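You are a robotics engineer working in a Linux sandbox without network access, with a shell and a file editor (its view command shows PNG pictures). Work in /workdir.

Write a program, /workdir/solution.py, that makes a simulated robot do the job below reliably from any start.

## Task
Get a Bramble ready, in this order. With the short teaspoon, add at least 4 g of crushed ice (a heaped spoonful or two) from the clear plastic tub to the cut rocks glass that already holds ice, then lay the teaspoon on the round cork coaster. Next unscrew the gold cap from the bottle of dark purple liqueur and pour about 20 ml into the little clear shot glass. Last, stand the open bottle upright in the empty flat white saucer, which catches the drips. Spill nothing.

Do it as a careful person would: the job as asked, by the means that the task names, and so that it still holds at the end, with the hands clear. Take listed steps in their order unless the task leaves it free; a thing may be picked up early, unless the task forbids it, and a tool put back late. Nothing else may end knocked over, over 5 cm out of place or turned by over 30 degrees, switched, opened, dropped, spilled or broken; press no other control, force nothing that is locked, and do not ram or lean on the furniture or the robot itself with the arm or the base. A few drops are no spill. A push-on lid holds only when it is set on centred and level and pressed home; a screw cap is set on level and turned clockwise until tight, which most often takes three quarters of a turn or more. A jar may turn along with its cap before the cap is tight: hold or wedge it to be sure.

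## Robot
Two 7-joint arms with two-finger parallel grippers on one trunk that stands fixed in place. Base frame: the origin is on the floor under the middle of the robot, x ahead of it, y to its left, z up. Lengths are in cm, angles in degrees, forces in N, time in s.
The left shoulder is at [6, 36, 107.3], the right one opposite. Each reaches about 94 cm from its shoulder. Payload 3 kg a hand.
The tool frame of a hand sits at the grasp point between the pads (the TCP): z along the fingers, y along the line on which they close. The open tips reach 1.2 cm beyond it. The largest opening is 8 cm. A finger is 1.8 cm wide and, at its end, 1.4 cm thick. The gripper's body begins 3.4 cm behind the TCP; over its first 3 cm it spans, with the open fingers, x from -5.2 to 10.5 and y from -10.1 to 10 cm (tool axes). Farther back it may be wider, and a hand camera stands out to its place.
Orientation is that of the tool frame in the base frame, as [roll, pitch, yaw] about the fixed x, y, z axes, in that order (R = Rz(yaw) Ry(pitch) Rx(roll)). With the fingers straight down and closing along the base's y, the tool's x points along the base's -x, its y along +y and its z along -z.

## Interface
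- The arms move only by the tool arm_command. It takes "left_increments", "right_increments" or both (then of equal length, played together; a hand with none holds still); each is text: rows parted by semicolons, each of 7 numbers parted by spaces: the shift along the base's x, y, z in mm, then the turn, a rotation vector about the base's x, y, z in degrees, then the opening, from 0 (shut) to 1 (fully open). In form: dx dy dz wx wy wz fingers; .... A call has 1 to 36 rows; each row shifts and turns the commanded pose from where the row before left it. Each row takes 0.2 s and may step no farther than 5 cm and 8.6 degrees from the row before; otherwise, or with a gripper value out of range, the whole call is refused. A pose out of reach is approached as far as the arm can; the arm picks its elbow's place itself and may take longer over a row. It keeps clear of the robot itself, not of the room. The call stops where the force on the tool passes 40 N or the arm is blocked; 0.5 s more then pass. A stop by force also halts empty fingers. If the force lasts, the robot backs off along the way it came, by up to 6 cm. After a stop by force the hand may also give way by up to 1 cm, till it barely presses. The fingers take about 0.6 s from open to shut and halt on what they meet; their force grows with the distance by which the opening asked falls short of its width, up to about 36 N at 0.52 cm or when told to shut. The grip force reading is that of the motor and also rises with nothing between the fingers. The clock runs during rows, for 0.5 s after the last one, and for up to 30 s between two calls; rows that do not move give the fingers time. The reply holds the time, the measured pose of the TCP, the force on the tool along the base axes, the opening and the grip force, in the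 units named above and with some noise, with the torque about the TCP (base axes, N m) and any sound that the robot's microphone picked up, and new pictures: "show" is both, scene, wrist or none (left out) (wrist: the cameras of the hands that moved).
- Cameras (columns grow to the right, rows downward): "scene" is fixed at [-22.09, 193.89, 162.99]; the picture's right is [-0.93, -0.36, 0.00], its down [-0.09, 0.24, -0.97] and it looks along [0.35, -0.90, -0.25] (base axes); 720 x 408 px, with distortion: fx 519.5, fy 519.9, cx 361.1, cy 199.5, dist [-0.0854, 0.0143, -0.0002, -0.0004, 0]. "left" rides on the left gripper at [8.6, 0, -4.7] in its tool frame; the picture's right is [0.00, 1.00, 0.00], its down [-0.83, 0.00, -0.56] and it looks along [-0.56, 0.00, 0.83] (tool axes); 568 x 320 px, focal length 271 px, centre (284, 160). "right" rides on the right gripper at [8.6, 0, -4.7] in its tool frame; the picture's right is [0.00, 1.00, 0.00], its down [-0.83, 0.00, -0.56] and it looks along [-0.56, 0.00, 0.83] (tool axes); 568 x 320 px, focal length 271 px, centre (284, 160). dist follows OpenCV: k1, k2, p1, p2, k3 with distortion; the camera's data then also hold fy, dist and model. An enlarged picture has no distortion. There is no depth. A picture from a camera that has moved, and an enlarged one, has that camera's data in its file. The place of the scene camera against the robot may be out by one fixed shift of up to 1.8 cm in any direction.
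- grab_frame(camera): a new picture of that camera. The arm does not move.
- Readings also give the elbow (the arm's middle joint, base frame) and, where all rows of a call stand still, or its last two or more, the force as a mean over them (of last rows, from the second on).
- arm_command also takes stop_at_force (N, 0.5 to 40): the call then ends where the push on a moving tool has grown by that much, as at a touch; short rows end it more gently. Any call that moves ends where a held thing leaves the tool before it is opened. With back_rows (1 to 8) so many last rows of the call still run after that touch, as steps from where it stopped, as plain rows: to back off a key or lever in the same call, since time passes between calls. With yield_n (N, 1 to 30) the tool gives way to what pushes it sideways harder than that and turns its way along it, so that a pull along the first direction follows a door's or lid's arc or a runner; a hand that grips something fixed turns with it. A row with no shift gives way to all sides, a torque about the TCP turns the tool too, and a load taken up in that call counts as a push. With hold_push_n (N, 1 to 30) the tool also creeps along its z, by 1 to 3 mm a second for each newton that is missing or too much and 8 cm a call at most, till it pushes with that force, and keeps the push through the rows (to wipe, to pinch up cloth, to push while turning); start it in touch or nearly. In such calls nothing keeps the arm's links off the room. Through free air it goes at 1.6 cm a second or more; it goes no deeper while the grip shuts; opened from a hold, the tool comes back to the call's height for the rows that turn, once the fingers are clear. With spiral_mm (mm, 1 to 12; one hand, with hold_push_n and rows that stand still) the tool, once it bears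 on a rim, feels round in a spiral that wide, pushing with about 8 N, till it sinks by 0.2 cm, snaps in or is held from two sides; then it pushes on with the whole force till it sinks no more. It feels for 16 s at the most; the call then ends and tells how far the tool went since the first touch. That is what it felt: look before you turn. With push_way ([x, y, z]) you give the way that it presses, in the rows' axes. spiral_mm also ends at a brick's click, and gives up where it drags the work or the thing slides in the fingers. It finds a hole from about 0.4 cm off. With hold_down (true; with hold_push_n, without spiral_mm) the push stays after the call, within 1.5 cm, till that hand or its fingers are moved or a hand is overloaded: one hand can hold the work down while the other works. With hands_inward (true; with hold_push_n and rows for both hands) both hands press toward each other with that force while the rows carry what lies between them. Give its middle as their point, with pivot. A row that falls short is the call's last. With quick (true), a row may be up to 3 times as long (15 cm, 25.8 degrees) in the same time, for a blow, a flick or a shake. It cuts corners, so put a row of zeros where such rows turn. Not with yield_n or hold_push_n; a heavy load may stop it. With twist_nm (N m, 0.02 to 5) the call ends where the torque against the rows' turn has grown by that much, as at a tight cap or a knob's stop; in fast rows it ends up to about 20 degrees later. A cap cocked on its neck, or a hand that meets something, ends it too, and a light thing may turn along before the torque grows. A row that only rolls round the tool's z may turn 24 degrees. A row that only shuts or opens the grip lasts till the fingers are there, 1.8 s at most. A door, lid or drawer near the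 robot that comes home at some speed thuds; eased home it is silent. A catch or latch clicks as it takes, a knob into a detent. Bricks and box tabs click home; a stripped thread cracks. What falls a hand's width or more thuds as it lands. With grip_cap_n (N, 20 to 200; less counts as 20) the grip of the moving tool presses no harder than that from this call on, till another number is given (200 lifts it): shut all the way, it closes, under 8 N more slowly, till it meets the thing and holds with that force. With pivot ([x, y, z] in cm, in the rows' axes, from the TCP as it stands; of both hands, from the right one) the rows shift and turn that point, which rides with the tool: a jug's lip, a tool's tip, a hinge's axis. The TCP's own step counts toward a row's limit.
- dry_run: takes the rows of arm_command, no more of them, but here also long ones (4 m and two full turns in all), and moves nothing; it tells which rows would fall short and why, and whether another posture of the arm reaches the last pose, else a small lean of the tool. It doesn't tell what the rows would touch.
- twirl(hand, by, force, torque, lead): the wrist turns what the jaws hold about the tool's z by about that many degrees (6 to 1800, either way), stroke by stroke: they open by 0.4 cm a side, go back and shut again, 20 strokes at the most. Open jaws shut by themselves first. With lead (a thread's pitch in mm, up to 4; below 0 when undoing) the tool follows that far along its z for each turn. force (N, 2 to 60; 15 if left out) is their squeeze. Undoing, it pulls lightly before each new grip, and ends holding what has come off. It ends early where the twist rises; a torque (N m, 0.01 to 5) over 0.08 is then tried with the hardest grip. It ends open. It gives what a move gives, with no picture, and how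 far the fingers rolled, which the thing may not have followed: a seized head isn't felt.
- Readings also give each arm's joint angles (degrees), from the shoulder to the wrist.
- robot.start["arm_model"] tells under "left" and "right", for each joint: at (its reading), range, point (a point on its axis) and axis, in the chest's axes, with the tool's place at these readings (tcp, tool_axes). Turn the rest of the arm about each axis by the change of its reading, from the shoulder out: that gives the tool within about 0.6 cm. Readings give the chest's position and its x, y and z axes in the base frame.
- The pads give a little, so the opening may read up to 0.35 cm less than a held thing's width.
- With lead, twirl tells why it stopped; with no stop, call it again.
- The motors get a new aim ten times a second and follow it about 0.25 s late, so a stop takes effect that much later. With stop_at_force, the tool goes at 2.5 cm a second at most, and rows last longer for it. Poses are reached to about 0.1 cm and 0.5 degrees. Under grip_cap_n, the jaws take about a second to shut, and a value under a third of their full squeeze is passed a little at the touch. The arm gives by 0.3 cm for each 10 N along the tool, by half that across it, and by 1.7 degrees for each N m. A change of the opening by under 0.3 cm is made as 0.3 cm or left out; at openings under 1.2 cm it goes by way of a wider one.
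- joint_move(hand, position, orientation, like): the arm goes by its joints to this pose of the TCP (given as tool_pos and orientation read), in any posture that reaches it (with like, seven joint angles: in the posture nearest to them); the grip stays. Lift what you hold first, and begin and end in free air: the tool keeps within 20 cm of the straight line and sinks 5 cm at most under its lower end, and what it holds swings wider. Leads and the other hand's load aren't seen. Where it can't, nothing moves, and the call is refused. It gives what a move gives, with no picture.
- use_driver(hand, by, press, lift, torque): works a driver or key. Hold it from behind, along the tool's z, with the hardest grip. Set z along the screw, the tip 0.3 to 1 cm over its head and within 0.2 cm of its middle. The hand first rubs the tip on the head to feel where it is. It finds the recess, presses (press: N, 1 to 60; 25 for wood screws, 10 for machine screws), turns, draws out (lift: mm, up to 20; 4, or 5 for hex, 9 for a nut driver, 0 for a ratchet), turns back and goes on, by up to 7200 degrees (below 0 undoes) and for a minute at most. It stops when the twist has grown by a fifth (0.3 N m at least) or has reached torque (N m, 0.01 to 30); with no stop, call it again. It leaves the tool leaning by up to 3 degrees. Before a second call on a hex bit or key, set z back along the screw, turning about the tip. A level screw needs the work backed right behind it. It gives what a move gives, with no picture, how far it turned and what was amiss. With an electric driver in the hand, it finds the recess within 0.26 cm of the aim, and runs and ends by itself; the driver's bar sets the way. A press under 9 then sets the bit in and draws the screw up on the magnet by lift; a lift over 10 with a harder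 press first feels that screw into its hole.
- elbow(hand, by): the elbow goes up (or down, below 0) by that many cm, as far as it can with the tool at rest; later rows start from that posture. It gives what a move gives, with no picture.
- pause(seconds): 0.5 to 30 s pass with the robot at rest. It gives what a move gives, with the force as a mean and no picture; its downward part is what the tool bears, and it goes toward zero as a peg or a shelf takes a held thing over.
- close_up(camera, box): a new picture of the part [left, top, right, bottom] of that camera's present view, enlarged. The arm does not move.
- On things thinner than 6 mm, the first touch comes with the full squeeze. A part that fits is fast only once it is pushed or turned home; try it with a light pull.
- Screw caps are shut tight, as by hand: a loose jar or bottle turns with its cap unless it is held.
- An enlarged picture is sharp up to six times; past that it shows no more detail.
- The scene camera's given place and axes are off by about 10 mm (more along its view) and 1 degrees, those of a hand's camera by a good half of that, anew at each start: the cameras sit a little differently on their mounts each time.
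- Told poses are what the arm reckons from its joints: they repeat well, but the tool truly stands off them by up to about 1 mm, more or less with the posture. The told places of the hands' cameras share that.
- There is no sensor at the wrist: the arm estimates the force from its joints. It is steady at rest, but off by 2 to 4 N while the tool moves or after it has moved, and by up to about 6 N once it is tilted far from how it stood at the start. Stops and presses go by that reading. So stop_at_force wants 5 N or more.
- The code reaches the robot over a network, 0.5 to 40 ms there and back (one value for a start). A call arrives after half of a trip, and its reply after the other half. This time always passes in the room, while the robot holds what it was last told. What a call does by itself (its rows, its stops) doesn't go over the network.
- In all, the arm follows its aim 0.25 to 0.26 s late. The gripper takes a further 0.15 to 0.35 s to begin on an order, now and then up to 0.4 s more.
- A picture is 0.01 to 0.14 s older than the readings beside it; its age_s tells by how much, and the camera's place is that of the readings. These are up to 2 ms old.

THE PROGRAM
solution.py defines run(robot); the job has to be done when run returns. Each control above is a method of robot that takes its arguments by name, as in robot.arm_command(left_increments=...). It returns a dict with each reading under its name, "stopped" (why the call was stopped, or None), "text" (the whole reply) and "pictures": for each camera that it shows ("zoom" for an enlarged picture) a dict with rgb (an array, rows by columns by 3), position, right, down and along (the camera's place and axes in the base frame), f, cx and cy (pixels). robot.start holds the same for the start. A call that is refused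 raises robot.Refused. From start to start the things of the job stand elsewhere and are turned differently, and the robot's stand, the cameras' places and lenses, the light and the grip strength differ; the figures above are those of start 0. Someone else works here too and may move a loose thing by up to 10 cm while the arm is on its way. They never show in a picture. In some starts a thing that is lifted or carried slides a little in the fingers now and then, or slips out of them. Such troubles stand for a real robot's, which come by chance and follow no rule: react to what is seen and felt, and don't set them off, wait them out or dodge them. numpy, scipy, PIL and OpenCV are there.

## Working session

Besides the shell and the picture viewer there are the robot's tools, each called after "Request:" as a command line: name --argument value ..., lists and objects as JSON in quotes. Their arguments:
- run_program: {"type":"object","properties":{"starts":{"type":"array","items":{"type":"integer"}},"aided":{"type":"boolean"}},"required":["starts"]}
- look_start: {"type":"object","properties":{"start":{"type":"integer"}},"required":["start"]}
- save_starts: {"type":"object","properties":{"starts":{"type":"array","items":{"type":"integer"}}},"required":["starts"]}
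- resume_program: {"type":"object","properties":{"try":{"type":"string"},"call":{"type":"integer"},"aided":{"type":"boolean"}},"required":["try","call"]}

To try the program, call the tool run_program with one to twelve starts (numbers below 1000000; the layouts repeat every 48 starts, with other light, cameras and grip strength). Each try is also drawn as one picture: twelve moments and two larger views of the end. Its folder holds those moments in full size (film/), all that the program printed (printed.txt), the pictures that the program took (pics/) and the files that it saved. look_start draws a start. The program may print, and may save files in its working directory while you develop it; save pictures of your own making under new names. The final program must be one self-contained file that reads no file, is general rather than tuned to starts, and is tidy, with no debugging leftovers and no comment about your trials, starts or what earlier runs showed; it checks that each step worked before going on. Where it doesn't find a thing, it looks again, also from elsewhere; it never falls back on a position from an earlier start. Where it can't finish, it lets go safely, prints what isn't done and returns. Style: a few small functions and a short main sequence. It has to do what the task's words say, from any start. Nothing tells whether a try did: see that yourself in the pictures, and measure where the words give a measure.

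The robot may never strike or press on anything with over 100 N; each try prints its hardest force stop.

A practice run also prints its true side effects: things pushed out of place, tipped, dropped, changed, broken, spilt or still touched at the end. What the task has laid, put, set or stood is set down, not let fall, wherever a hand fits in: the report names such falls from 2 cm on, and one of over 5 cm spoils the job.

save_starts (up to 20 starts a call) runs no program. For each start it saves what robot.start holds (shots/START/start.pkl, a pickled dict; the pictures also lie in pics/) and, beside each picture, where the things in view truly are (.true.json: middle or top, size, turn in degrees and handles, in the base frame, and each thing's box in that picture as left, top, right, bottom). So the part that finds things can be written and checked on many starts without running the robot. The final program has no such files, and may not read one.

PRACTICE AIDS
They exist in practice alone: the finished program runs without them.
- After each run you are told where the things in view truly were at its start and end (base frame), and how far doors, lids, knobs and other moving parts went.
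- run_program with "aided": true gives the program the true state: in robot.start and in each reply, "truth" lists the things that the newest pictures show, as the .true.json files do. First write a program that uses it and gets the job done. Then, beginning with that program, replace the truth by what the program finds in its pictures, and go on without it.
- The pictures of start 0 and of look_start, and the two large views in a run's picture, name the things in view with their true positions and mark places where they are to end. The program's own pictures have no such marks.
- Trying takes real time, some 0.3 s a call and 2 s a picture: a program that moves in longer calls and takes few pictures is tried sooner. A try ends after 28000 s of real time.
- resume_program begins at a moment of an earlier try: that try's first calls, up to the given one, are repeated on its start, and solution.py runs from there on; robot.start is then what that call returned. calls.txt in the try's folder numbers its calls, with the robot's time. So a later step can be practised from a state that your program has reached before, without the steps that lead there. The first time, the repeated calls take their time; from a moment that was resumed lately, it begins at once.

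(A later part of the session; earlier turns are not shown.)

```bash
cd /workdir && cat dev/p2_camera.py dev/p2b_vision.py
```

```text
# ---------------------------------------------------------------- pictures

class Picture:
    """A picture from a hand's camera, and the way from points in the room to its pixels."""

    def __init__(self, arm, data):
        self.arm, (self.tcp, self.tool) = arm, arm.pose
        self.rgb, self.focal, self.middle = data["rgb"], data["f"], np.array([data["cx"], data["cy"]])
        self.told = np.array(data["position"]), np.array([data["right"], data["down"], data["along"]])
        self.in_front = np.concatenate([placed(each.riding()[len(HAND_BALLS):], *each.pose) for each in (arm, arm.other)])

    def camera(self, error=None):
        """The camera's place and axes, corrected for how it truly sits on its mount."""
        error = self.arm.camera_error if error is None else error
        return self.told[0] + self.tool @ error[:3], self.told[1] @ spin(self.tool @ error[3:], 1.0).T

    def pixels(self, points, error=None):
        position, axes = self.camera(error)
        seen = (points - position) @ axes.T
        return self.middle + self.focal * seen[..., :2] / np.maximum(seen[..., 2:], 0.1)

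    def unhidden(self):
        """An image that is 0 where fingers or a load may hide the counter, and 1 elsewhere."""
        (position, axes), image = self.camera(), np.ones(self.rgb.shape[:2], np.float32)
        depths = (self.in_front[:, :3] - position) @ axes[2]
        for pixel, radius, depth in zip(self.pixels(self.in_front[:, :3]), self.in_front[:, 3], depths):
            if depth > radius:
                cv2.circle(image, pixel.astype(int).tolist(), int(1.1 * self.focal * radius / depth), 0, -1)
        return image

    def sample(self, points, image=None):
        """The colours at a grid of points; NaN outside the picture."""
        image = self.rgb.astype(np.float32) if image is None else image
        return cv2.remap(image, self.pixels(points).astype(np.float32), None, cv2.INTER_LINEAR, borderValue=(np.nan,) * 3)


def snapshot(arm):
    return Picture(arm, arm.bar.robot.grab_frame(camera=arm.name)["pictures"][arm.name])


def close_up(arm, point, radius):
    """An enlarged picture of a ball about the point, or None if the point is out of view."""
    lens = arm.bar.robot.start["pictures"][arm.name]
    position, axes = arm.pose
    seen = CAMERA_AXES @ (axes.T @ (point - position) - CAMERA_PLACE)
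    size, scale = np.array(lens["rgb"].shape[1::-1]), lens["f"] / max(seen[2], 0.1)
    middle, reach = (lens["cx"], lens["cy"]) + scale * seen[:2], scale * radius
    if (middle < 0).any() or (middle > size).any():
        return None
    box = [*np.maximum(middle - reach, 0), *np.minimum(middle + reach, size - 1)]
    return Picture(arm, arm.bar.robot.close_up(camera=arm.name, box=[int(side) for side in box])["pictures"]["zoom"])


def grid(centre, first, second, half_sizes, step):
    """Points on a plane, in rows along the first direction and columns along the second."""
    a, b = (np.arange(-round(half / step), round(half / step) + 1) * step for half in half_sizes)
    return centre + a[:, None, None] * first + b[None, :, None] * second


def clear_sight(arm, pose, point, name, others=None):
    """Whether neither a thing nor the other arm hides the point from the camera at this pose of the tool."""
    line = np.column_stack([np.linspace(point, pose[0] + pose[1] @ CAMERA_PLACE, 20), np.linspace(2, 0.5, 20)])
    others = arm.other.balls()[0, :6 + len(HAND_BALLS)] if others is None else others
    tall = [block for block in arm.bar.blocks([name]) if block[2][3] > 2]
    return gaps(line, tall).min() > 0 and (cdist(line[:, :3], others[:, :3]) - others[:, 3] - line[:, 3:]).min() > 0


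def look_at(arm, point, name, distances, downs=(70, 50, 35, 25), avoid=None):
    """Bring the camera to where it has a free view of the point, and not along the heading to avoid."""
    views = [view for view in product(distances, range(0, 360, 30), downs) if clear_sight(arm, view_pose(point, *view), point, name)]
    dislike = [distance / 25 - down / 70 + (avoid is not None and swing(heading, avoid) < 50) for distance, heading, down in views]
    return views[arm.reach([[view_pose(point, *view)] for view in views], dislike)][1]


# ---------------------------------------------------------------- outlines

def ring(radius, height, count=24, half_angle=180):
    return np.array([radius * toward(angle) + height * UP for angle in np.linspace(-half_angle, half_angle, count + 1)])


def bowl(length, width, count, half_angle=160):
    """An egg shape about the middle of the teaspoon's bowl."""
    return [(4.75 + length * x, width * y * (1 - 0.13 * x), 1.1) for x, y, _ in ring(1, 0, count, half_angle)]


def line(start, end, count):
    return np.linspace(start, end, count + 1)


def sides(start, end, count):
    """A straight line and its mirror image on the other side of the x axis."""
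    return [line(start, end, count) * (1, side, 1) for side in (-1, 1)]


def tub_rim(length, width):
    corner = (6.6, 4, 0) + ring(width - 4, 8.6, 3, 35) @ spin(UP, -45)
    return (sides((-7, width, 8.6), (7, width, 8.6), 7) + [line((x, -4.4, 8.6), (x, 4.4, 8.6), 5) for x in (-length, length)]
            + [corner * (x, y, 1) for x in (-1, 1) for y in (-1, 1)])


def outline(edges, blank=(), inside=(), outside=()):
    """A thing's looks as strokes: lines that lie on edges, on none, on its own kind of surface, and beside that.

    The rows are each stroke's x, y and z, its direction, and its weights for edge and for surface.
    """
    return np.float32([(*(a + b) / 2, *(b - a) / 4, *weights)
                       for lines, weights in ((edges, (1, 0)), (blank, (-1, 0)), (inside, (0, 1)), (outside, (0, -1)))
                       for points in map(np.array, lines) for a, b in zip(points, points[1:])]).T


# The corner of an open finger's dark pad in the tool frame, and the edges (y, z) that lie about it.
FINGERTIP = np.array([0.9, 4.96, 0.97])
FINGER_EDGES = [((0, -0.1), (0.06, -1.45))] * 2 + [((0.5, -0.2), (0.56, -1.45)), ((-0.75, 0), (0.4, 0)), ((-0.75, -1.55), (-0.1, -1.55))]

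# The x axis of a round thing points to the camera.
ROUND = ("rocks glass", "coaster", "bottle", "neck", "cap", "shot glass", "saucer")
IN_HAND = ("finger", "empty bowl", "neck", "cap")
OUTLINES = {
    "finger": outline([line((0, *a), (0, *b), 5) for a, b in FINGER_EDGES],
                      inside=[line((0, 0.25, -0.2), (0, 0.3, -1.3), 5)], outside=[line((0, -0.25, -0.2), (0, -0.2, -1.3), 5)]),
    "counter": outline([line((x, -75, z), (x, 30, z), 29) for x, z in ((0, 0), (31.3, 0.5))]),
    "lemon board": outline([line((-8, 0, z), (8, 0, z), 8) for z in (0, 2)] + [line((x, -2, 2), (x, -12, 2), 5) for x in (-9, 9)],
                           inside=[line((-7, y, 2), (7, y, 2), 5) for y in (-1, -8)], outside=[line((-7, 3, 0), (7, 3, 0), 8)]),
    "tub": outline(tub_rim(8.9, 6.3) + tub_rim(8.2, 5.6), inside=sides((-5, 2, 3), (5, 2, 3), 6), outside=[ring(15, 3, 12)]),
    "rocks glass": outline([ring(4.0, 9.6, 28)], inside=[ring(2.2, 2, 10), ring(2.5, 5, 12)], outside=[ring(5.5, 0, 8, 100)]),
    "teaspoon": outline([bowl(2.25, 1.42, 18), *sides((-6.8, 0.33, 0.2), (2, 0.3, 1.3), 7)],
                        blank=sides((-14, 0.33, 0.2), (-8, 0.33, 0.2), 5) + sides((8, 0.33, 0.2), (13, 0.33, 0.2), 3),
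                        inside=[*sides((3, 0.4, 1), (6.6, 0.6, 1), 5), line((-6.8, 0, 0.2), (2.5, 0, 1.3), 10)],
                        outside=[*sides((-9, 1.2, 0), (1, 1.9, 1), 6), bowl(3.9, 3, 12, 125)] * 2),
    "empty bowl": outline([bowl(2.23, 1.405, 30)], blank=[bowl(2.43, 1.6, 24, 150)], outside=[bowl(1.63, 0.91, 8)]),
    "coaster": outline([ring(5.0, 0.6, 28)], inside=[ring(3.8, 0.6, 10)], outside=[ring(6.5, 0.6, 10)]),
    "bottle": outline([*sides((0.9, 2.86, 1), (0.9, 2.86, 12.5), 9), *sides((-0.5, 2.76, 14.2), (-0.26, 1.48, 16.8), 5),
                       ring(2.95, 0.4, 6, 70), ring(1.5, 20.4, 8, 70), ring(1.45, 22.6, 10)],
                      inside=[ring(1.5, 20.4, 4, 70), ring(1.5, 22, 4, 70)]),
    "neck": outline([ring(1.15, 22.3, 16), ring(1.55, 20.4, 20), *sides((0, 1.15, 17.5), (0, 1.15, 22), 5)], inside=[ring(1.45, 20.35, 12, 110)]),
    "cap": outline([ring(1.5, 2, 16), *sides((0, 1.55, 0.2), (0, 1.55, 1.8), 3)], inside=[ring(1.4, 1, 8, 70)]),
    "shot glass": outline([ring(2.35, 6.0), *sides((0, 1.95, 1.3), (0, 2.45, 5.8), 3)]),
    "saucer": outline([ring(6.7, 1.7, 28)], inside=[ring(5.5, 1.5, 10)], outside=[ring(8.2, 1.5, 10)]),
}


def tensor(image, blur):
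    """The structure tensor: its two parts that tell an edge's direction, and its strength."""
    dy, dx = np.gradient(cv2.GaussianBlur(np.log(image + np.float32(25)), (0, 0), max(0.6, blur / 2)), axis=(0, 1))
    return cv2.GaussianBlur(np.dstack([(dx * dx - dy * dy).sum(2), 2 * (dx * dy).sum(2), (dx * dx + dy * dy).sum(2)]), (0, 0), blur)


def sparkle(rgb, _):
    """How much each pixel's surroundings glitter like crushed ice, from 0 to 1."""
    a, b, strength = cv2.split(cv2.GaussianBlur(tensor(rgb, 1.0), (0, 0), 2.5))
    return np.clip((strength - 1.3 * np.hypot(a, b)) / (strength + 0.012) * 1.6, 0, 1)


def steeliness(rgb, blur):
    strength = cv2.GaussianBlur(tensor(rgb, 0.8)[..., 2], (0, 0), blur)
    return strength / (strength + 0.008) * (1 - yellowness(rgb, blur))


def yellowness(rgb, _):
    red, green, blue = cv2.split(np.log(cv2.GaussianBlur(rgb, (0, 0), 1) + np.float32(25)))
    yellow = np.minimum(red, green + 0.2) - blue
    return np.clip((yellow - np.median(yellow)) / 0.25, 0, 1)


def whiteness(rgb, _):
    darkest = cv2.GaussianBlur(rgb, (0, 0), 1).min(2).astype(np.float32)
    return np.clip(darkest / 100 - 1.1, 0, 1)


def lightness(rgb, _):
    return np.clip(np.log(cv2.GaussianBlur(rgb, (0, 0), 1).mean(2, dtype=np.float32) + 25) - 4.3, 0, 1)


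SURFACES = {"finger": lightness, "teaspoon": steeliness, "saucer": whiteness,
            **dict.fromkeys(("lemon board", "coaster", "bottle", "neck", "cap"), yellowness)}


def features(picture, name, blur):
    """Per pixel: the doubled angle of the edge there, about 1 long where it is clear, the thing's surface, and if it counts."""
    edges, surface = tensor(picture.rgb, blur), SURFACES.get(name, sparkle)(picture.rgb, blur)
    layers = np.dstack([edges[..., :2] / (edges[..., 2:] + np.float32(0.003 / blur)), surface, np.ones_like(surface)])
    return layers if name in IN_HAND else layers * picture.unhidden()[..., None]


def agreement(picture, layers, strokes, positions, axes):
    """For each pose of the strokes: the sum of how well they fit the picture, and the weight of those in view."""
    eye, camera = picture.camera()
    lens = np.array([[picture.focal, 0, picture.middle[0]], [0, picture.focal, picture.middle[1]], [0, 0, 1]]) @ camera
    turned = np.float32(lens @ axes).reshape(-1, 3)
    x, y, depth = (turned @ strokes[:3] + np.float32((positions - eye) @ lens.T).reshape(-1, 1)).reshape(len(axes), 3, -1).swapaxes(0, 1)
    dx, dy, dz = (turned @ strokes[3:6]).reshape(len(axes), 3, -1).swapaxes(0, 1)
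    x, y = x / np.maximum(depth, 0.1), y / np.maximum(depth, 0.1)
    dx, dy = dx - x * dz, dy - y * dz
    a, b, surface, shown = cv2.split(cv2.remap(layers, x, y, cv2.INTER_LINEAR))
    return ((a * (dy * dy - dx * dx) - 2 * b * dx * dy) / (dx * dx + dy * dy + 1e-9) @ strokes[6] + surface @ strokes[7],
            shown @ np.maximum(strokes[6:], 0).sum(0))


def match(pictures, name, pose_at, spans, steps, share=0.6):
    """The parameters within the spans at which a thing's outline fits the pictures best, and how well (0 to 1).

    At least this share of the outline should be in view. The first step is in cm.
    Each round searches a finer grid about the best of the round before.
    """
    best, spans, steps, strokes = np.zeros((1, len(spans))), np.array(spans, float), np.array(steps, float), OUTLINES[name]
    for keep in (30, 2, 1):
        offsets = np.stack(np.meshgrid(*[np.arange(-n, n + 1) for n in np.round(spans / steps)]), -1).reshape(-1, 1, len(steps))
        tried = (best + offsets * steps).reshape(-1, len(steps))
        total = np.zeros((2, len(tried)))
        for picture in pictures:
            positions, axes = pose_at(tried)
            to_eye = picture.camera()[0] - positions
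            if name in ROUND:
                axes = axes @ spin(UP, bearing((to_eye[:, None] @ axes)[:, 0].T))
            blur = 0.5 * steps[0] * picture.focal / np.linalg.norm(to_eye, axis=1).mean()
            layers = features(picture, name, max(0.8, blur))
            for first in range(0, len(tried), 2000):
                total[:, first:first + 2000] += agreement(picture, layers, strokes, positions[first:first + 2000], axes[first:first + 2000])
        score = total[0] / np.maximum(total[1], share * np.maximum(strokes[6:], 0).sum() * min(len(pictures), 3))
        best, spans, steps = tried[np.argsort(-score)[:keep]], 0.67 * steps * (spans > 0), steps / 3
    return best[0], score.max()


def locate(pictures, name, around, spans, turn=180, step=0.6, height=0.0, share=0.6):
    """The place of a thing within the spans along and across the yaw of a place, and how well it fits."""
    def pose_at(params):
        return over(around, height) + params[:, :2] @ spin(UP, around[2]).T[:2], spin(UP, around[2] + params[:, 2])

    lever = np.abs(OUTLINES[name][:2, OUTLINES[name][6] > 0]).max()
    turn = 0 if name in ROUND else min(turn, 90) if name == "tub" else turn
    best, score = match(pictures, name, pose_at, (*spans, turn), (step, step, 75 * step / lever), share)
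    return (*pose_at(best[None])[0][0, :2], around[2] + best[2]), score


def shifted(pictures, name, position, axes, spans, step):
    """Where an outline truly is that is expected at this pose, within the spans along its axes, and how well it fits."""
    shift, score = match(pictures, name, lambda params: (position + params @ axes.T, np.tile(axes, (len(params), 1, 1))), spans, [step] * 3)
    return position + axes @ shift, score


def refit(holder, picture, name, slide, spans):
    """Allow for a load that has slid along a direction of its own and pivoted between the pads, if that is to be seen."""
    def pose_at(params):
        tool = holder.pose[1] @ spin((0, 1, 0), params[:, 1])
        offsets = holder.hold[0] + params[:, :1] * (holder.hold[1] @ slide) + params[:, 2:] * (0, 1, 0)
        return holder.pose[0] + (tool @ offsets[..., None])[..., 0], tool @ holder.hold[1]

    best, score = match([picture], name, pose_at, spans, (0.15, spans[1] / 10, 0.1))
    if score > 0.35:
        holder.note_load(holder.held, *(part[0] for part in pose_at(best[None])))
    return score > 0.35


def calibrate(bar, pictures, landmarks):
    """Work out how the cameras sit on their mounts, so that all pictures agree on the fingertips and the landmarks."""
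    sightings = []
    for picture, side in product(pictures, (-1, 1)):
        tip = picture.tcp + picture.tool @ (FINGERTIP * (1, side, 1))
        found, _ = shifted([picture], "finger", tip, picture.tool * (1, side, 1), (0, 1.8, 1.8), 0.1)
        sightings.append((picture, -1, tip, picture.pixels(found)))
    for (index, (name, place, height)), picture in product(enumerate(landmarks), pictures):
        found, score = locate([picture], name, place, (2.5, 2.5), turn=0, step=0.5, height=height)
        level = height + OUTLINES[name][2, 0]
        if score > 0.5:
            sightings.append((picture, index, over(place, level), picture.pixels(over(found, level))))

    def misses(values):
        errors, shifts = dict(zip(bar.arms, values[:12].reshape(2, 6))), np.pad(values[12:].reshape(-1, 2), ((0, 1), (0, 1)))
        return np.concatenate([picture.pixels(point + shifts[index], errors[picture.arm]) - pixel
                               for picture, index, point, pixel in sightings] + [values[:12]])

    fitted = least_squares(misses, np.zeros(12 + 2 * len(landmarks)), loss="soft_l1", f_scale=0.6).x
    for arm, error in zip(bar.arms, fitted[:12].reshape(2, 6)):
        arm.camera_error = error
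```

```bash
cd /workdir && cat dev/p2c_looks.py dev/spy.py dev/trace.py; cat sh.py ed.py mockall.sh
```

```text
# ---------------------------------------------------------------- finding things

CLEARLY, FAINTLY = 0.5, 0.42
UNSEEN = ("unseen", (0, 0, 0), (300, 300, 0, SHAPES["bottle"][3]))


def overview(arm, point, heading):
    """A picture of the counter about the point, from well above and along about this heading."""
    views = list(product((44, 54, 66), (0, -15, 15, -35, 35), (62, 50, 40)))
    arm.reach([[view_pose(point, distance, heading + turn, down)] for distance, turn, down in views],
              [distance / 25 + abs(turn) / 30 - down / 30 for distance, turn, down in views])
    return snapshot(arm)


def find_counter(bar):
    """Find the tub, and the counter's front edge before it; returns the pictures that show them."""
    pictures = [snapshot(arm) for arm in bar.arms]
    for heading, arm in product((0, -35, 35, None), bar.arms):
        tub, score = locate(pictures, "tub", (62, 0, 0), (30, 66), step=1.2)
        if score > FAINTLY:
            inward = min(tub[2] - 90, tub[2] + 90, key=lambda way: swing(way, bearing(tub)))
            bar.edge, _ = locate(pictures, "counter", (*(over(tub) - 23 * toward(inward))[:2], inward), (7, 0), turn=25, step=0.8)
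            bar.places["tub"] = tub
            return pictures
        if heading is None:
            raise Setback("the tub is not to be found")
        pictures = [pictures[-1], overview(arm, over(arm.shoulder / 2 + 62 * toward(heading)), heading)]


def survey(bar):
    """Look the counter over with both cameras, and note where everything stands."""
    bar.places, bar.clutter = {}, [UNSEEN]
    pictures = find_counter(bar)
    bar.fence(-200, 200)
    bar.clutter.append(UNSEEN)
    for arm, views in zip(bar.arms, (((20, -70), (8, 0), (5, 70)), ((35, 70), (50, 0), (66, -60)))):
        for along, turn in views:
            with suppress(Setback):
                pictures.append(overview(arm, bar.spot(along, 14), bar.edge[2] + turn))
        arm.park()

    def search(name):
        return locate(pictures, name, (*bar.spot(25, 17)[:2], bar.edge[2]), (17, 60), step=0.9)

    landmarks = [(name, search(name)[0], 0) for name in ("coaster", "saucer", "shot glass")]
    calibrate(bar, pictures, landmarks + [("tub", bar.places["tub"], 0), ("cap", search("bottle")[0], 20.6)])
    bar.edge, _ = locate(pictures, "counter", bar.edge, (3, 0), turn=5)
    found = {name: search(name) for name in ("rocks glass", "coaster", "bottle", "shot glass", "saucer")}
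    found["tub"] = locate(pictures, "tub", bar.places["tub"], (3, 3), turn=10)
    bar.places = {name: place for name, (place, _) in found.items()}
    bar.places["teaspoon"] = (*bar.spot(3, 7)[:2], 0)
    alongs = [bar.along_and_depth(place)[0] for place in bar.places.values()]
    board, score = locate(pictures, "lemon board", (*bar.spot(max(alongs) + 30, 13)[:2], bar.edge[2]), (6, 24), turn=5)
    bar.fence(min(alongs) - 25, bar.along_and_depth(board)[0] - 1 if score > CLEARLY else max(alongs) + 9)
    for name in [name for name, (_, score) in found.items() if score < CLEARLY] + ["teaspoon"]:
        find(bar, name)


def sight(picture, name, around=None):
    """Look for a thing about a place, or its last one, and note where it is; returns whether it was seen."""
    places, least = picture.arm.bar.places, {"teaspoon": 0.35, "tub": CLEARLY}.get(name, FAINTLY)
    around = around or places[name]
    place, score = locate([picture], name, around, (1.5, 1.5), turn=8)
    if score < 0.62:
        rival, rival_score = locate([picture], name, around, (12, 12), turn=180 if name == "teaspoon" else 25, share=0.9)
        if rival_score > max(least + 0.07, score + 0.04 + 0.015 * apart(rival, around)):
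            place, score = rival, rival_score
    if score > least:
        places[name] = place
    return score > least


def find(bar, name, arm=None):
    """The place of a thing: as this arm sees it, else from nearby, else from a sweep along the counter."""
    if arm and sight(snapshot(arm), name):
        return bar.places[name]
    last, heading = bar.places[name], None
    sweep = [(*bar.spot(bar.along_and_depth(last)[0] + shift, 14)[:2], last[2]) for shift in (0, -20, 20, -40, 40)]
    for guess, distances in [(last, (28, 38, 52, 66, 85))] + [(guess, (42, 60, 85)) for guess in [last, last, *sweep]]:
        point = over(guess, SHAPES[name][3] / 2)
        for arm in sorted((arm for arm in bar.arms if not arm.held), key=lambda arm: apart(arm.shoulder, point)):
            with suppress(Setback):
                heading = look_at(arm, point, name, distances, avoid=heading)
                if sight(snapshot(arm), name, guess):
                    return bar.places[name]
                break
    raise Setback(f"the {name} is not to be found")


# ---------------------------------------------------------------- measuring

BOWL = np.array([4.65, 0.0, 1.2])
WALL_HEIGHTS = np.arange(0.4, 5.4, 0.04)


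def ice_sites(arm):
    """Points on the ice in the tub's own axes, with their heights from two pictures taken side by side."""
    look_at(arm, over(arm.bar.places["tub"], 4), "tub", distances=(26, 32), downs=(80, 70))
    tub = find(arm.bar, "tub", arm)
    pictures, (position, axes) = [close_up(arm, over(tub, 5), 11)], arm.pose
    arm.follow([(position + 5 * axes[:, 1], axes)])
    pictures.append(close_up(arm, over(tub, 5), 11))
    if None in pictures:
        raise Setback("the tub is out of view")
    heights, likeness = np.arange(1, 8, 0.2), []
    for height in heights:
        plane = grid(over(tub, height), toward(tub[2]), toward(tub[2] + 90), (8, 5.5), 0.1)
        a, b = (np.nan_to_num(picture.sample(plane).mean(2)) for picture in pictures)
        a, b = (image - cv2.GaussianBlur(image, (0, 0), 4) for image in (a, b))
        ab, aa, bb = cv2.split(cv2.GaussianBlur(np.dstack([a * b, a * a, b * b]), (0, 0), 7))
        likeness.append(ab / np.sqrt(aa * bb + 1))
    relief = heights[np.argmax(likeness, 0)]
    return [np.array([x, y, np.median(relief[70 + 10 * x:91 + 10 * x, 47 + 10 * y:64 + 10 * y])])
            for x, y in product((-4, -3, -2, 0, 2, 3, 4), (-2, 0, 2))]


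def spoonfuls(arm):
    """How much the teaspoon's bowl glitters; a heap of ice adds about 1."""
    picture, (position, axes) = snapshot(arm), arm.load_pose
    return np.nanmean(picture.sample(grid(position + axes @ BOWL, *axes.T[:2], (1.4, 0.8), 0.1), sparkle(picture.rgb, 0))) / 0.45


def wall_brightness(picture, glass):
    """The log brightness of the shot glass's near wall, in rows from the bottom up."""
    around = ring(1, 0, 80, 80) @ spin(UP, bearing(picture.camera()[0] - over(glass))).T
    wall = np.array([over(glass, height) + (1.95 + 0.108 * height) * around for height in WALL_HEIGHTS])
    return np.log(picture.sample(wall).mean(2) + 10) - np.log(np.median(picture.rgb) + 10)


def dark_depth(darkening):
    """The height of the band in which the wall has grown dark nearly all the way round."""
    total = np.cumsum(np.clip(darkening, 0, 0.44) - 0.22, 0)
    gain = total - np.minimum.accumulate(total)
    top, dark = gain.argmax(0), gain.max(0) > 0.9
    bottom = np.where(np.arange(len(total))[:, None] <= top, total, np.inf).argmin(0)
    return np.percentile((WALL_HEIGHTS[top] - WALL_HEIGHTS[bottom])[dark], 12) if dark.mean() > 0.5 else 0.0


def millilitres(depth):
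    return np.pi * depth * (1.6 + 0.065 * depth) ** 2


import json as _json, pickle as _pickle
NAMES={'teaspoon':'teaspoon','ice tub':'tub','cut rocks glass':'rocks glass','spare coaster':'coaster','blackberry liqueur bottle':'bottle','shot glass':'shot glass','lemon slice dish':'saucer','lid':'cap'}
TRUTH={}; SEEN=set(); SHOTS=[]; BAR=[]; LOG=open('log.txt','w'); CALLS=[0]
def log(*a): print(*a,file=LOG,flush=True)
def say(*a): print(*a); log(*a)
class Spy:
    def __init__(s,robot):
        s.robot=robot; s.start=robot.start; s.Refused=robot.Refused; s.last=robot.start; s.note(robot.start)
    def note(s,r):
        SEEN.clear()
        for t in r.get('truth',[]):
            n=NAMES.get(t['name'])
            if n:
                old=TRUTH.get(n); SEEN.add(n)
                if old and not old.get('held') and not any(a.held==n for a in BAR[0].arms) and apart(old['centre'],t['centre'])>.8 and n!='cap':
                    say('  ** MOVED',n,np.array(old['centre']),'->',np.array(t['centre']),'yaw',old['yaw'],t['yaw'],'tilt',t['tilt'],'t',old['t'],s.last.get('time'))
                TRUTH[n]=dict(t,t=s.last.get('time'))
        for a in BAR[0].arms if BAR else ():
            if a.held in TRUTH: TRUTH[a.held]['held']=True
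    def __getattr__(s,name):
        def call(**k):
            r=getattr(s.robot,name)(**k); CALLS[0]+=1
            if 'time' in r: s.last=r
            s.note(r)
            if r.get('stopped'): (log if 'as much as was asked' in r['stopped'] or name=='twirl' else say)('  stop:',name,r['stopped'][:160],'t',r['time'],[f.name for f in _tb.extract_stack()][-6:-3])
            for key in r:
                if 'sound' in key or 'heard' in key: say('  SOUND',r[key],r.get('time'))
            if name in('grab_frame','close_up'):
                pic=list(r['pictures'].values())[0]; a=[a for a in BAR[0].arms if a.name==k['camera']][0]
                who=[f.name for f in _tb.extract_stack()][-8:-2]
                SHOTS.append(dict(pic={**pic,'rgb':cv2.imencode('.png',pic['rgb'])[1]},kind=name,hand=a.name,pose=a.pose,q=a.read('joint angles'),width=float(a.read('width')),held=a.held,hold=a.hold,other=(a.other.pose,a.other.held,a.other.hold),tag=who[-2] if who[-1] in('snapshot','close_up') else who[-1],who=who,truth={n:dict(t) for n,t in TRUTH.items()},seen=set(SEEN),places=dict(BAR[0].places),edge=BAR[0].edge,time=s.last['time'],error=a.camera_error.copy(),call=CALLS[0]))
            return r
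        return call
def true_place(n):
    t=TRUTH[n]; return (t['centre'][0],t['centre'][1],t['yaw'] if n in('tub','teaspoon') else 0)
def miss(n,p):
    if n not in TRUTH: return 0,0
    t=true_place(n); return apart(t,p),(swing(t[2],p[2]) if n=='teaspoon' else min(swing(t[2],p[2]),swing(t[2]+180,p[2])) if n=='tub' else 0)
_locate=locate; SC=[]
def locate(P,name,*a,**k):
    r=_locate(P,name,*a,**k); SC.append(r[1]); return r
_sight=sight
def sight(picture,name,around=None):
    SC.clear(); r=_sight(picture,name,around); d,y=miss(name,BAR[0].places[name])
    (say if not r or d>.8 or y>6 else log)('  sight',name,picture.arm.name,r,'miss %.1f/%.0f'%(d,y),['%.2f'%s for s in SC],'shot',len(SHOTS)-1,'t',BAR[0].reading['time']); return r
_refit=refit
def refit(holder,picture,name,*a):
    def off():
        t=TRUTH[holder.held]; p,A=holder.load_pose; return A.T@(np.array(t['centre'])-p-A@[0,0,SHAPES[holder.held][3]/2]),t['tilt']-np.degrees(np.arccos(min(1,A[2,2])))
    if holder.held not in SEEN: r=_refit(holder,picture,name,*a); (log if r else say)('  refit',name,r); return r
    o=off(); r=_refit(holder,picture,name,*a); n=off()
    (say if not r or np.linalg.norm(n[0])>.7 or np.linalg.norm(o[0])>.9 else log)('  refit',name,r,'off %s %.0f -> %s %.0f'%(*o,*n),'w',holder.read('width'),'shot',len(SHOTS)-1); return r
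_spoonfuls=spoonfuls; NOTES=[]
def spoonfuls(arm):
    r=_spoonfuls(arm); NOTES.append('%.2f'%r); return r
_dark=dark_depth
def dark_depth(d):
    r=_dark(d); w=(d>.35).mean(); A=[a for a in BAR[0].arms if a.held=='bottle'][0].load_pose[1]
    if w>.003: NOTES.append('%.1f:%.0f'%(np.degrees(np.arccos(A[2,2])),millilitres(r)))
    return r
_sites=ice_sites
def ice_sites(arm):
    r=_sites(arm); NOTES.append('ice %.1f-%.1f'%(min(s[2] for s in r),max(s[2] for s in r))); log(np.array(r)[:,2]); return r
_shifted=shifted
def shifted(P,name,*a):
    r=_shifted(P,name,*a)
    if name=='cap' and 'cap' in TRUTH: NOTES.append('cap %s %.2f'%(r[0]+UP-TRUTH['cap']['centre'],r[1]))
    return r
_persist=persist
def persist(bar,step):
    t=bar.reading['time']; c=_time.process_time(); log('==',step.__name__,t,'call',CALLS[0]); r=_persist(bar,step)
    if step is survey: NOTES.append(' '.join('%s %.1f'%(n[:3],miss(n,p)[0]) for n,p in bar.places.items())+' board %.0f'%(bar.along_and_depth(bar.clutter[5][1])[0]-200 if len(bar.clutter)>5 else 0))
    (say if NOTES or not r else log)('=',step.__name__,'%.0f-%.0f'%(t,bar.reading['time']),'cpu %.0f'%(_time.process_time()-c),*NOTES); NOTES.clear(); return r
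_Bar=Bar
def Bar(robot):
    BAR.append(_Bar(robot)); return BAR[0]
_run=run
def run(robot):
    VERBOSE[0]=False; t0=_time.time()
    try: _run(Spy(robot)); say('end %.0f real %.0f'%(BAR[0].reading['time'],_time.time()-t0))
    except Exception as e: print('FAILED',repr(e),[f'{f.name}:{f.lineno}' for f in _tb.extract_tb(e.__traceback__)])
    _pickle.dump(SHOTS,open('shots.pkl','wb'))


import time as _time, traceback as _tb
VERBOSE=[True]
np.set_printoptions(precision=1,suppress=True,linewidth=200)
_plan=Arm.plan; _strain=Arm.strain; _LOG=[]
def _ease(self,q,blocks,others):
    balls = self.balls(q); body = balls[:, :6 + len(HAND_BALLS)]
    room = gaps(balls, blocks).min(1); floor=(body[..., 2] - body[..., 3]).min(1) - COUNTER
    d=np.linalg.norm(balls[:,:,None,:3]-others[:,:3],axis=-1)-balls[...,3:]-others[:,3]
    play = np.minimum(q - self.linkage.low, self.linkage.high - q).min(1)
    j = self.linkage.forward(q)[3]
    return np.stack([room,floor,d.min((1,2)),play,10*np.sqrt(np.abs(np.linalg.eigvalsh(j @ j.transpose(0, 2, 1))[:, 0]))],1)
def _strain2(self,q,blocks,others):
    r=_strain(self,q,blocks,others); _LOG.append((q,blocks,others,r)); return r
def _plan2(self,paths,*a,**k):
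    _LOG.clear(); t=_time.process_time(); r=_plan(self,paths,*a,**k)
    who=[f.name for f in _tb.extract_stack() if f.name not in('reach','glide','straight_way','approach','_plan2')][-1]
    if VERBOSE[0] and (who!='rise' or r is None):
        if r is None:
            print('  plan FAILED',who,self.name,len(paths),self.read('joint angles'))
            for q,b,o,x in _LOG[-4:]:
                e=_ease(self,q,b,o); print('     n',len(q),'finite',np.isfinite(x).sum(),'bad',(e<[.3,.3,.96,3.6,.36]).sum(0),'e.g.',q[0],e[0])
        else:
            e=_ease(self,r[1],*_LOG[-1][1:3])
            print('  plan',who,self.name,'%d/%d'%(r[0],len(paths)),'end',paths[r[0]][-1][0],'q',r[1][-1].round(),'ease',e.min(0),'cpu %.1f'%(_time.process_time()-t))
    return r
Arm.plan=_plan2; Arm.strain=_strain2

_can=Arm.can_follow
def _can2(self,path):
    r=_can(self,path)
    if not r and VERBOSE[0]: print('  DRY RUN says no:',self.bar.robot.dry_run(**self.increments(self.legs(path)))['text'][:300])
    return r
Arm.can_follow=_can2
"""python3 sh.py run out cols [tag|indices] [crop]"""
import sys; sys.path.insert(0,'/workdir/dev')
from data import *; from mont import mont
G=lib('p1_motion','p2_camera','p2b_vision','p2c_looks'); globals().update(G); np.set_printoptions(precision=2,suppress=True,linewidth=200)
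def load(run):
    S,arms=shots(f'/workdir/runs/{run}',G)
    for s in S: arms[s['hand']].camera_error=s['error']
    return S,arms
def tp(s,n):
    t=s['truth'][n]; return (t['centre'][0],t['centre'][1],t['yaw'] if n in ("tub","teaspoon") else 0)
def lab(im,t):
    im=np.ascontiguousarray(im[:,:,::-1]); cv2.putText(im,t,(3,14),0,.45,(0,0,0),3); cv2.putText(im,t,(3,14),0,.45,(0,255,0),1); return im
def bowlcrop(s,r=50,k=2,marks=True):
    p,R=s['pose']; pos,ax=p+R@s['hold'][0],R@s['hold'][1]; P=s['P']; x,y=P.pixels(pos+ax@BOWL).astype(int)
    im=cv2.resize(P.rgb,None,fx=k,fy=k,interpolation=cv2.INTER_CUBIC)
    if marks:
        for u,v in P.pixels(pos+np.array(bowl(2.25,1.4,14))@ax.T): cv2.circle(im,(int((u+.5)*k),int((v+.5)*k)),1,(255,0,0),-1)
    return im[max(0,(y-r)*k):(y+r+25)*k,(x-r)*k:(x+r)*k]
if __name__=='__main__':
    S,_=load(sys.argv[1]); sel=sys.argv[4:]
    idx=[i for i,s in enumerate(S) if str(i) in sel or s['tag'] in sel]
    mont([lab(S[i]['P'].rgb,f"{i} {S[i]['tag']} {S[i]['time']}") for i in idx],int(sys.argv[3]),sys.argv[2])
def sub(p,*pairs):
    s=open(p).read()
    for a,b in pairs:
        assert a in s,a
        s=s.replace(a,b)
    open(p,'w').write(s)
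export OMP_NUM_THREADS=1 OPENBLAS_NUM_THREADS=1
python3 dev/mock.py $@ $(seq 0 15) > /tmp/ma.txt & python3 dev/mock.py $@ $(seq 16 31) > /tmp/mb.txt; wait; cat /tmp/ma.txt /tmp/mb.txt > /tmp/mall.txt; grep -E "^[0-9]+ (ok|FAIL)" /tmp/mall.txt
```

```bash
cd /workdir && cat dev/mock.py; cat t61.py t60.py t39.py; ls runs; ls runs/020*
```

```text
"""kinematic mock: python3 dev/mock.py starts..."""
import sys,time,traceback; sys.path.insert(0,'/workdir/dev')
import numpy as np
from scipy.spatial.transform import Rotation
from io_ import things,start
NAMES={'teaspoon':'teaspoon','ice tub':'tub','cut rocks glass':'rocks glass','spare coaster':'coaster','blackberry liqueur bottle':'bottle','shot glass':'shot glass','lemon slice dish':'saucer'}
def build(s):
    G={}
    exec(open('/workdir/dev/p1_motion.py').read(),G)
    exec(open('/workdir/dev/p2_camera.py').read(),G)
    T=things(s)
    exec(open('/workdir/dev/trace.py').read(),G); G['VERBOSE'][0]=V
    def survey(bar):
        G['BAR']=bar
        bar.places={v:(*T[k]['centre'][:2],T[k]['yaw'] if v in('tub','teaspoon') else 0) for k,v in NAMES.items()}
        t=bar.places['tub']; h=(t[2]%180)-90
        bar.edge=(*(G['over'](t)-24*G['toward'](h))[:2],h); al=[bar.along_and_depth(q)[0] for q in bar.places.values()]; bar.fence(min(al)-25,max(80,max(a+G['SHAPES'][n][0] for a,n in zip(al,bar.places))+3))
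    exec(open('/workdir/dev/p2b_vision.py').read(),G); exec(open('/workdir/dev/p2c_looks.py').read(),G)
    G['survey']=survey
    G['find']=lambda bar,name,arm=None: bar.places[name]
    G['sight']=lambda *a: True
    G['snapshot']=G['refit']=lambda *a: None
    G['shifted']=lambda P,n,e,*a:(e,1)
    G['ice_sites']=lambda arm:[np.array([x,y,z]) for x,y,z in[(x,y,z) for (x,y),z in zip(G['product']((-4,-3,-2,0,2,3,4),(-2,0,2)),(6.6,6.,5.8,6.4,6.,5.8,5.8,5.6,5.,4.8,4.6,4.2,4.2,3.8,2.8,4.,2.8,2.8,3.4,2.8,2.8))]]
    L=[0]
    def sl(arm):
        if traceback.extract_stack()[-2].name=='recover': return 0
        L[0]^=1; return L[0]
    G['spoonfuls']=sl
    exec(compile(open('/workdir/dev/p3_job.py').read(),'/workdir/dev/p3_job.py','exec'),G)
    G['trickle']=lambda holder,watcher,glass,way,t: (print('   way',way,holder.read('joint angles').round(),watcher.read('joint angles').round()) if V else 0, holder.follow([G['pouring_pose'](holder,glass,way,90)]))
    return G
class Robot:
    class Refused(Exception): pass
    def __init__(s,k,G):
        s.start=start(k); s.G=G; s.r={a:b for a,b in s.start.items() if a!='pictures'}; s.r['stopped']=None
        s.L={h:G['Linkage'](s.start,h) for h in('left','right')}
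    def set(s,h,q):
        p,R,_,_=s.L[h].forward(q[None]); s.r=dict(s.r)
        s.r[h+'_joint angles']=q; s.r[h+'_tool_pos']=p[0]; s.r[h+'_orientation']=Rotation.from_matrix(R[0]).as_euler('xyz',degrees=True)
    def arm_command(s,left_increments=None,right_increments=None,**kw):
        h='left' if left_increments else 'right'
        rows=np.array([[float(v) for v in r.split()] for r in (left_increments or right_increments).split(';')])
        p=np.array(s.r[h+'_tool_pos']); R=Rotation.from_euler('xyz',s.r[h+'_orientation'],degrees=True).as_matrix(); q=np.array(s.r[h+'_joint angles'])[None]
        for r in rows:
            assert np.linalg.norm(r[:3])<=50 and np.linalg.norm(r[3:6])<=8.6
            p=p+r[:3]/10; R=Rotation.from_rotvec(r[3:6],degrees=True).as_matrix()@R
            q,ok=s.L[h].solve(q,p[None],R[None],3,7)
        s.set(h,q[0]); o=rows[-1][6]; w=s.r[h+'_width']
        if o>0: s.r[h+'_width']=8*o
        elif w>7.9: s.r[h+'_width']=5.8
        elif abs(w-4.8)<.01: s.r[h+'_width']=2.7
        elif abs(w-2.8)<.01: s.r[h+'_width']=.6
        s.r['time']+=.5+.2*len(rows); return s.r
    def dry_run(s,left_increments=None,right_increments=None):
        h='left' if left_increments else 'right'
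        rows=np.array([[float(v) for v in r.split()] for r in (left_increments or right_increments).split(';')])
        p=np.array(s.r[h+'_tool_pos']); R=Rotation.from_euler('xyz',s.r[h+'_orientation'],degrees=True).as_matrix(); q=np.array(s.r[h+'_joint angles'])[None]
        for k,r in enumerate(rows):
            n=int(max(np.linalg.norm(r[:3])/25,np.linalg.norm(r[3:6])/6))+1
            for _ in range(n):
                p=p+r[:3]/10/n; R=Rotation.from_rotvec(r[3:6]/n,degrees=True).as_matrix()@R
                q,ok=s.L[h].solve(q,p[None],R[None],3,7)
                if not ok[0]: return {h+' hand would fall short':'row %d'%k,'text':'row %d'%k}
        return {}
    def joint_move(s,hand,position,orientation,like):
        s.set(hand,np.array(like)); s.r['time']+=2.5; return s.r
    def pause(s,seconds): return s.r
    def twirl(s,hand,**kw): s.r=dict(s.r); s.r[hand+'_width']=2.98; s.r['time']+=33; return s.r
V='-v' in sys.argv
if __name__=='__main__':
    import io,contextlib
    for k in [int(a) for a in sys.argv[1:] if a!='-v']:
        G=build(k); r=Robot(k,G); t=time.time(); buf=io.StringIO()
        try:
            with contextlib.redirect_stdout(sys.stdout if V else buf): G['run'](r)
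            print(k,'ok' if 'Not done' not in buf.getvalue() else 'FAIL',round(r.r['time']),'cpu %.0f'%(time.time()-t),[l for l in buf.getvalue().split('\n') if l[:4] in('Setb','Not ')],flush=True)
        except Exception as e:
            tb=traceback.extract_tb(e.__traceback__)
            print(k,'FAIL',repr(e),[f'{f.name}:{f.lineno}' for f in tb[2:]],flush=True)
from sh import *
for run in sys.argv[1:]:
    S,_=load(run); print(run); last=None
    for i,s in enumerate(S):
        if 'teaspoon' not in s['seen'] or s['kind']!='grab_frame' or i<8: continue
        t=s['truth']['teaspoon']; p,R=s['pose']; k=(tuple(t['centre']),t['yaw'],t['tilt'])
        if k==last and s['tag']!='approach': continue
        if 'take_spoon' in s['who'] and p[2]>100: continue
        last=k; c=np.array(t['centre']); lean=np.degrees(np.arctan2(R[:,2]@toward(bearing(R[:,0])),-R[2,2]))
        print('  ',i,s['tag'][:9],'t %.0f'%s['time'],c,'yaw',t['yaw'],'tilt',t['tilt'],'w',s['width'],('hold along %.1f turn %.0f lean %.0f'%((p-c)@toward(t['yaw']),(bearing(R[:,0])-t['yaw']+90)%360-90,lean)) if 'take_spoon' in s['who'] else '')
from sh import *
import re
ims=[]
for run in sorted(r.split('/')[-2] for r in glob.glob('runs/0[12]*/shots.pkl')):
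    if run<'018': continue
    I=re.findall(r'refit neck .* shot (\d+)',open(f'runs/{run}/log.txt').read())
    if not I: continue
    S,_=load(run); s=S[int(I[0])]; P=s['P']; P.arm.camera_error=s['error']; (p,R),_,hold=s['other']
    def pose_at(params):
        tool = R @ spin((0, 1, 0), params[:, 1])
        offsets = hold[0] + params[:, :1] * (hold[1] @ UP) + params[:, 2:] * (0, 1, 0)
        return p + (tool @ offsets[..., None])[..., 0], tool @ hold[1]
    b,sc=match([P],'neck',pose_at,(2.5,10,.1),(.15,1,.1)); b0,s0=match([P],'neck',pose_at,(.3,1,.1),(.15,1,.1))
    pos,ax=p+R@hold[0],R@hold[1]; c=pos+ax@(0,0,19); d=np.linalg.norm(c-P.camera()[0]); x,y=P.pixels(c); r=int(7*P.focal/d)
    print(run,'dist %.0f'%d,b,'%.2f'%sc,'unchanged %.2f'%s0)
    im=cv2.resize(cv2.getRectSubPix(P.rgb,(2*r,2*r),(float(x),float(y))),(320,320),interpolation=cv2.INTER_CUBIC); ims.append(lab(im,run))
mont(ims,6,'v/a.png')
from sh import *
ims=[]
for a in sys.argv[1:]:
    run,i,n=a.split(':'); S,_=load(run); s=S[int(i)]; P=s['P']; im=P.rgb.copy(); pl=tp(s,n) if n in s['truth'] else s['places'][n]
    eye=P.camera()[0]; A=spin(UP,pl[2] if n in ("tub","teaspoon") else bearing(eye-over(pl)))
    for (x,y),e in zip(P.pixels(over(pl)+OUTLINES[n][:3].T@A.T),OUTLINES[n][6]):
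        if e>0 and abs(x)<2e3 and abs(y)<2e3: cv2.circle(im,(int(x+.5),int(y+.5)),1,(255,0,0),-1)
    ims.append(lab(im,a))
mont(ims,3,'v/a.png')
003_start0
004_start0
005_start0
006_start0
007_start0
008_start0
009_start0
010_start0
011_start0
012_start0
013_start0
013_start1
014_start0
015_start0
016_start1
016_start12
016_start13
016_start21
016_start26
016_start3
016_start4
016_start8
017_start4
018_start0
018_start2
018_start5
018_start8
019_start10
019_start11
019_start2
019_start5
019_start6
019_start7
019_start8
019_start9
020_start1
020_start10
020_start11
020_start12
020_start28
020_start3
020_start6
020_start7
runs/020_start1:
calls.txt
film
film.png
log.txt
pics
printed.txt
shots.pkl
solution.py

runs/020_start10:
calls.txt
film
film.png
log.txt
pics
printed.txt
shots.pkl
solution.py

runs/020_start11:
calls.txt
film
film.png
log.txt
pics
printed.txt
shots.pkl
solution.py

runs/020_start12:
calls.txt
film
film.png
log.txt
pics
printed.txt
shots.pkl
solution.py

runs/020_start28:
calls.txt
film
film.png
log.txt
pics
printed.txt
shots.pkl
solution.py

runs/020_start3:
calls.txt
film
film.png
log.txt
pics
printed.txt
shots.pkl
solution.py

runs/020_start6:
calls.txt
film
film.png
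log.txt
pics
printed.txt
shots.pkl
solution.py

runs/020_start7:
calls.txt
film
film.png
log.txt
pics
printed.txt
shots.pkl
solution.py
```

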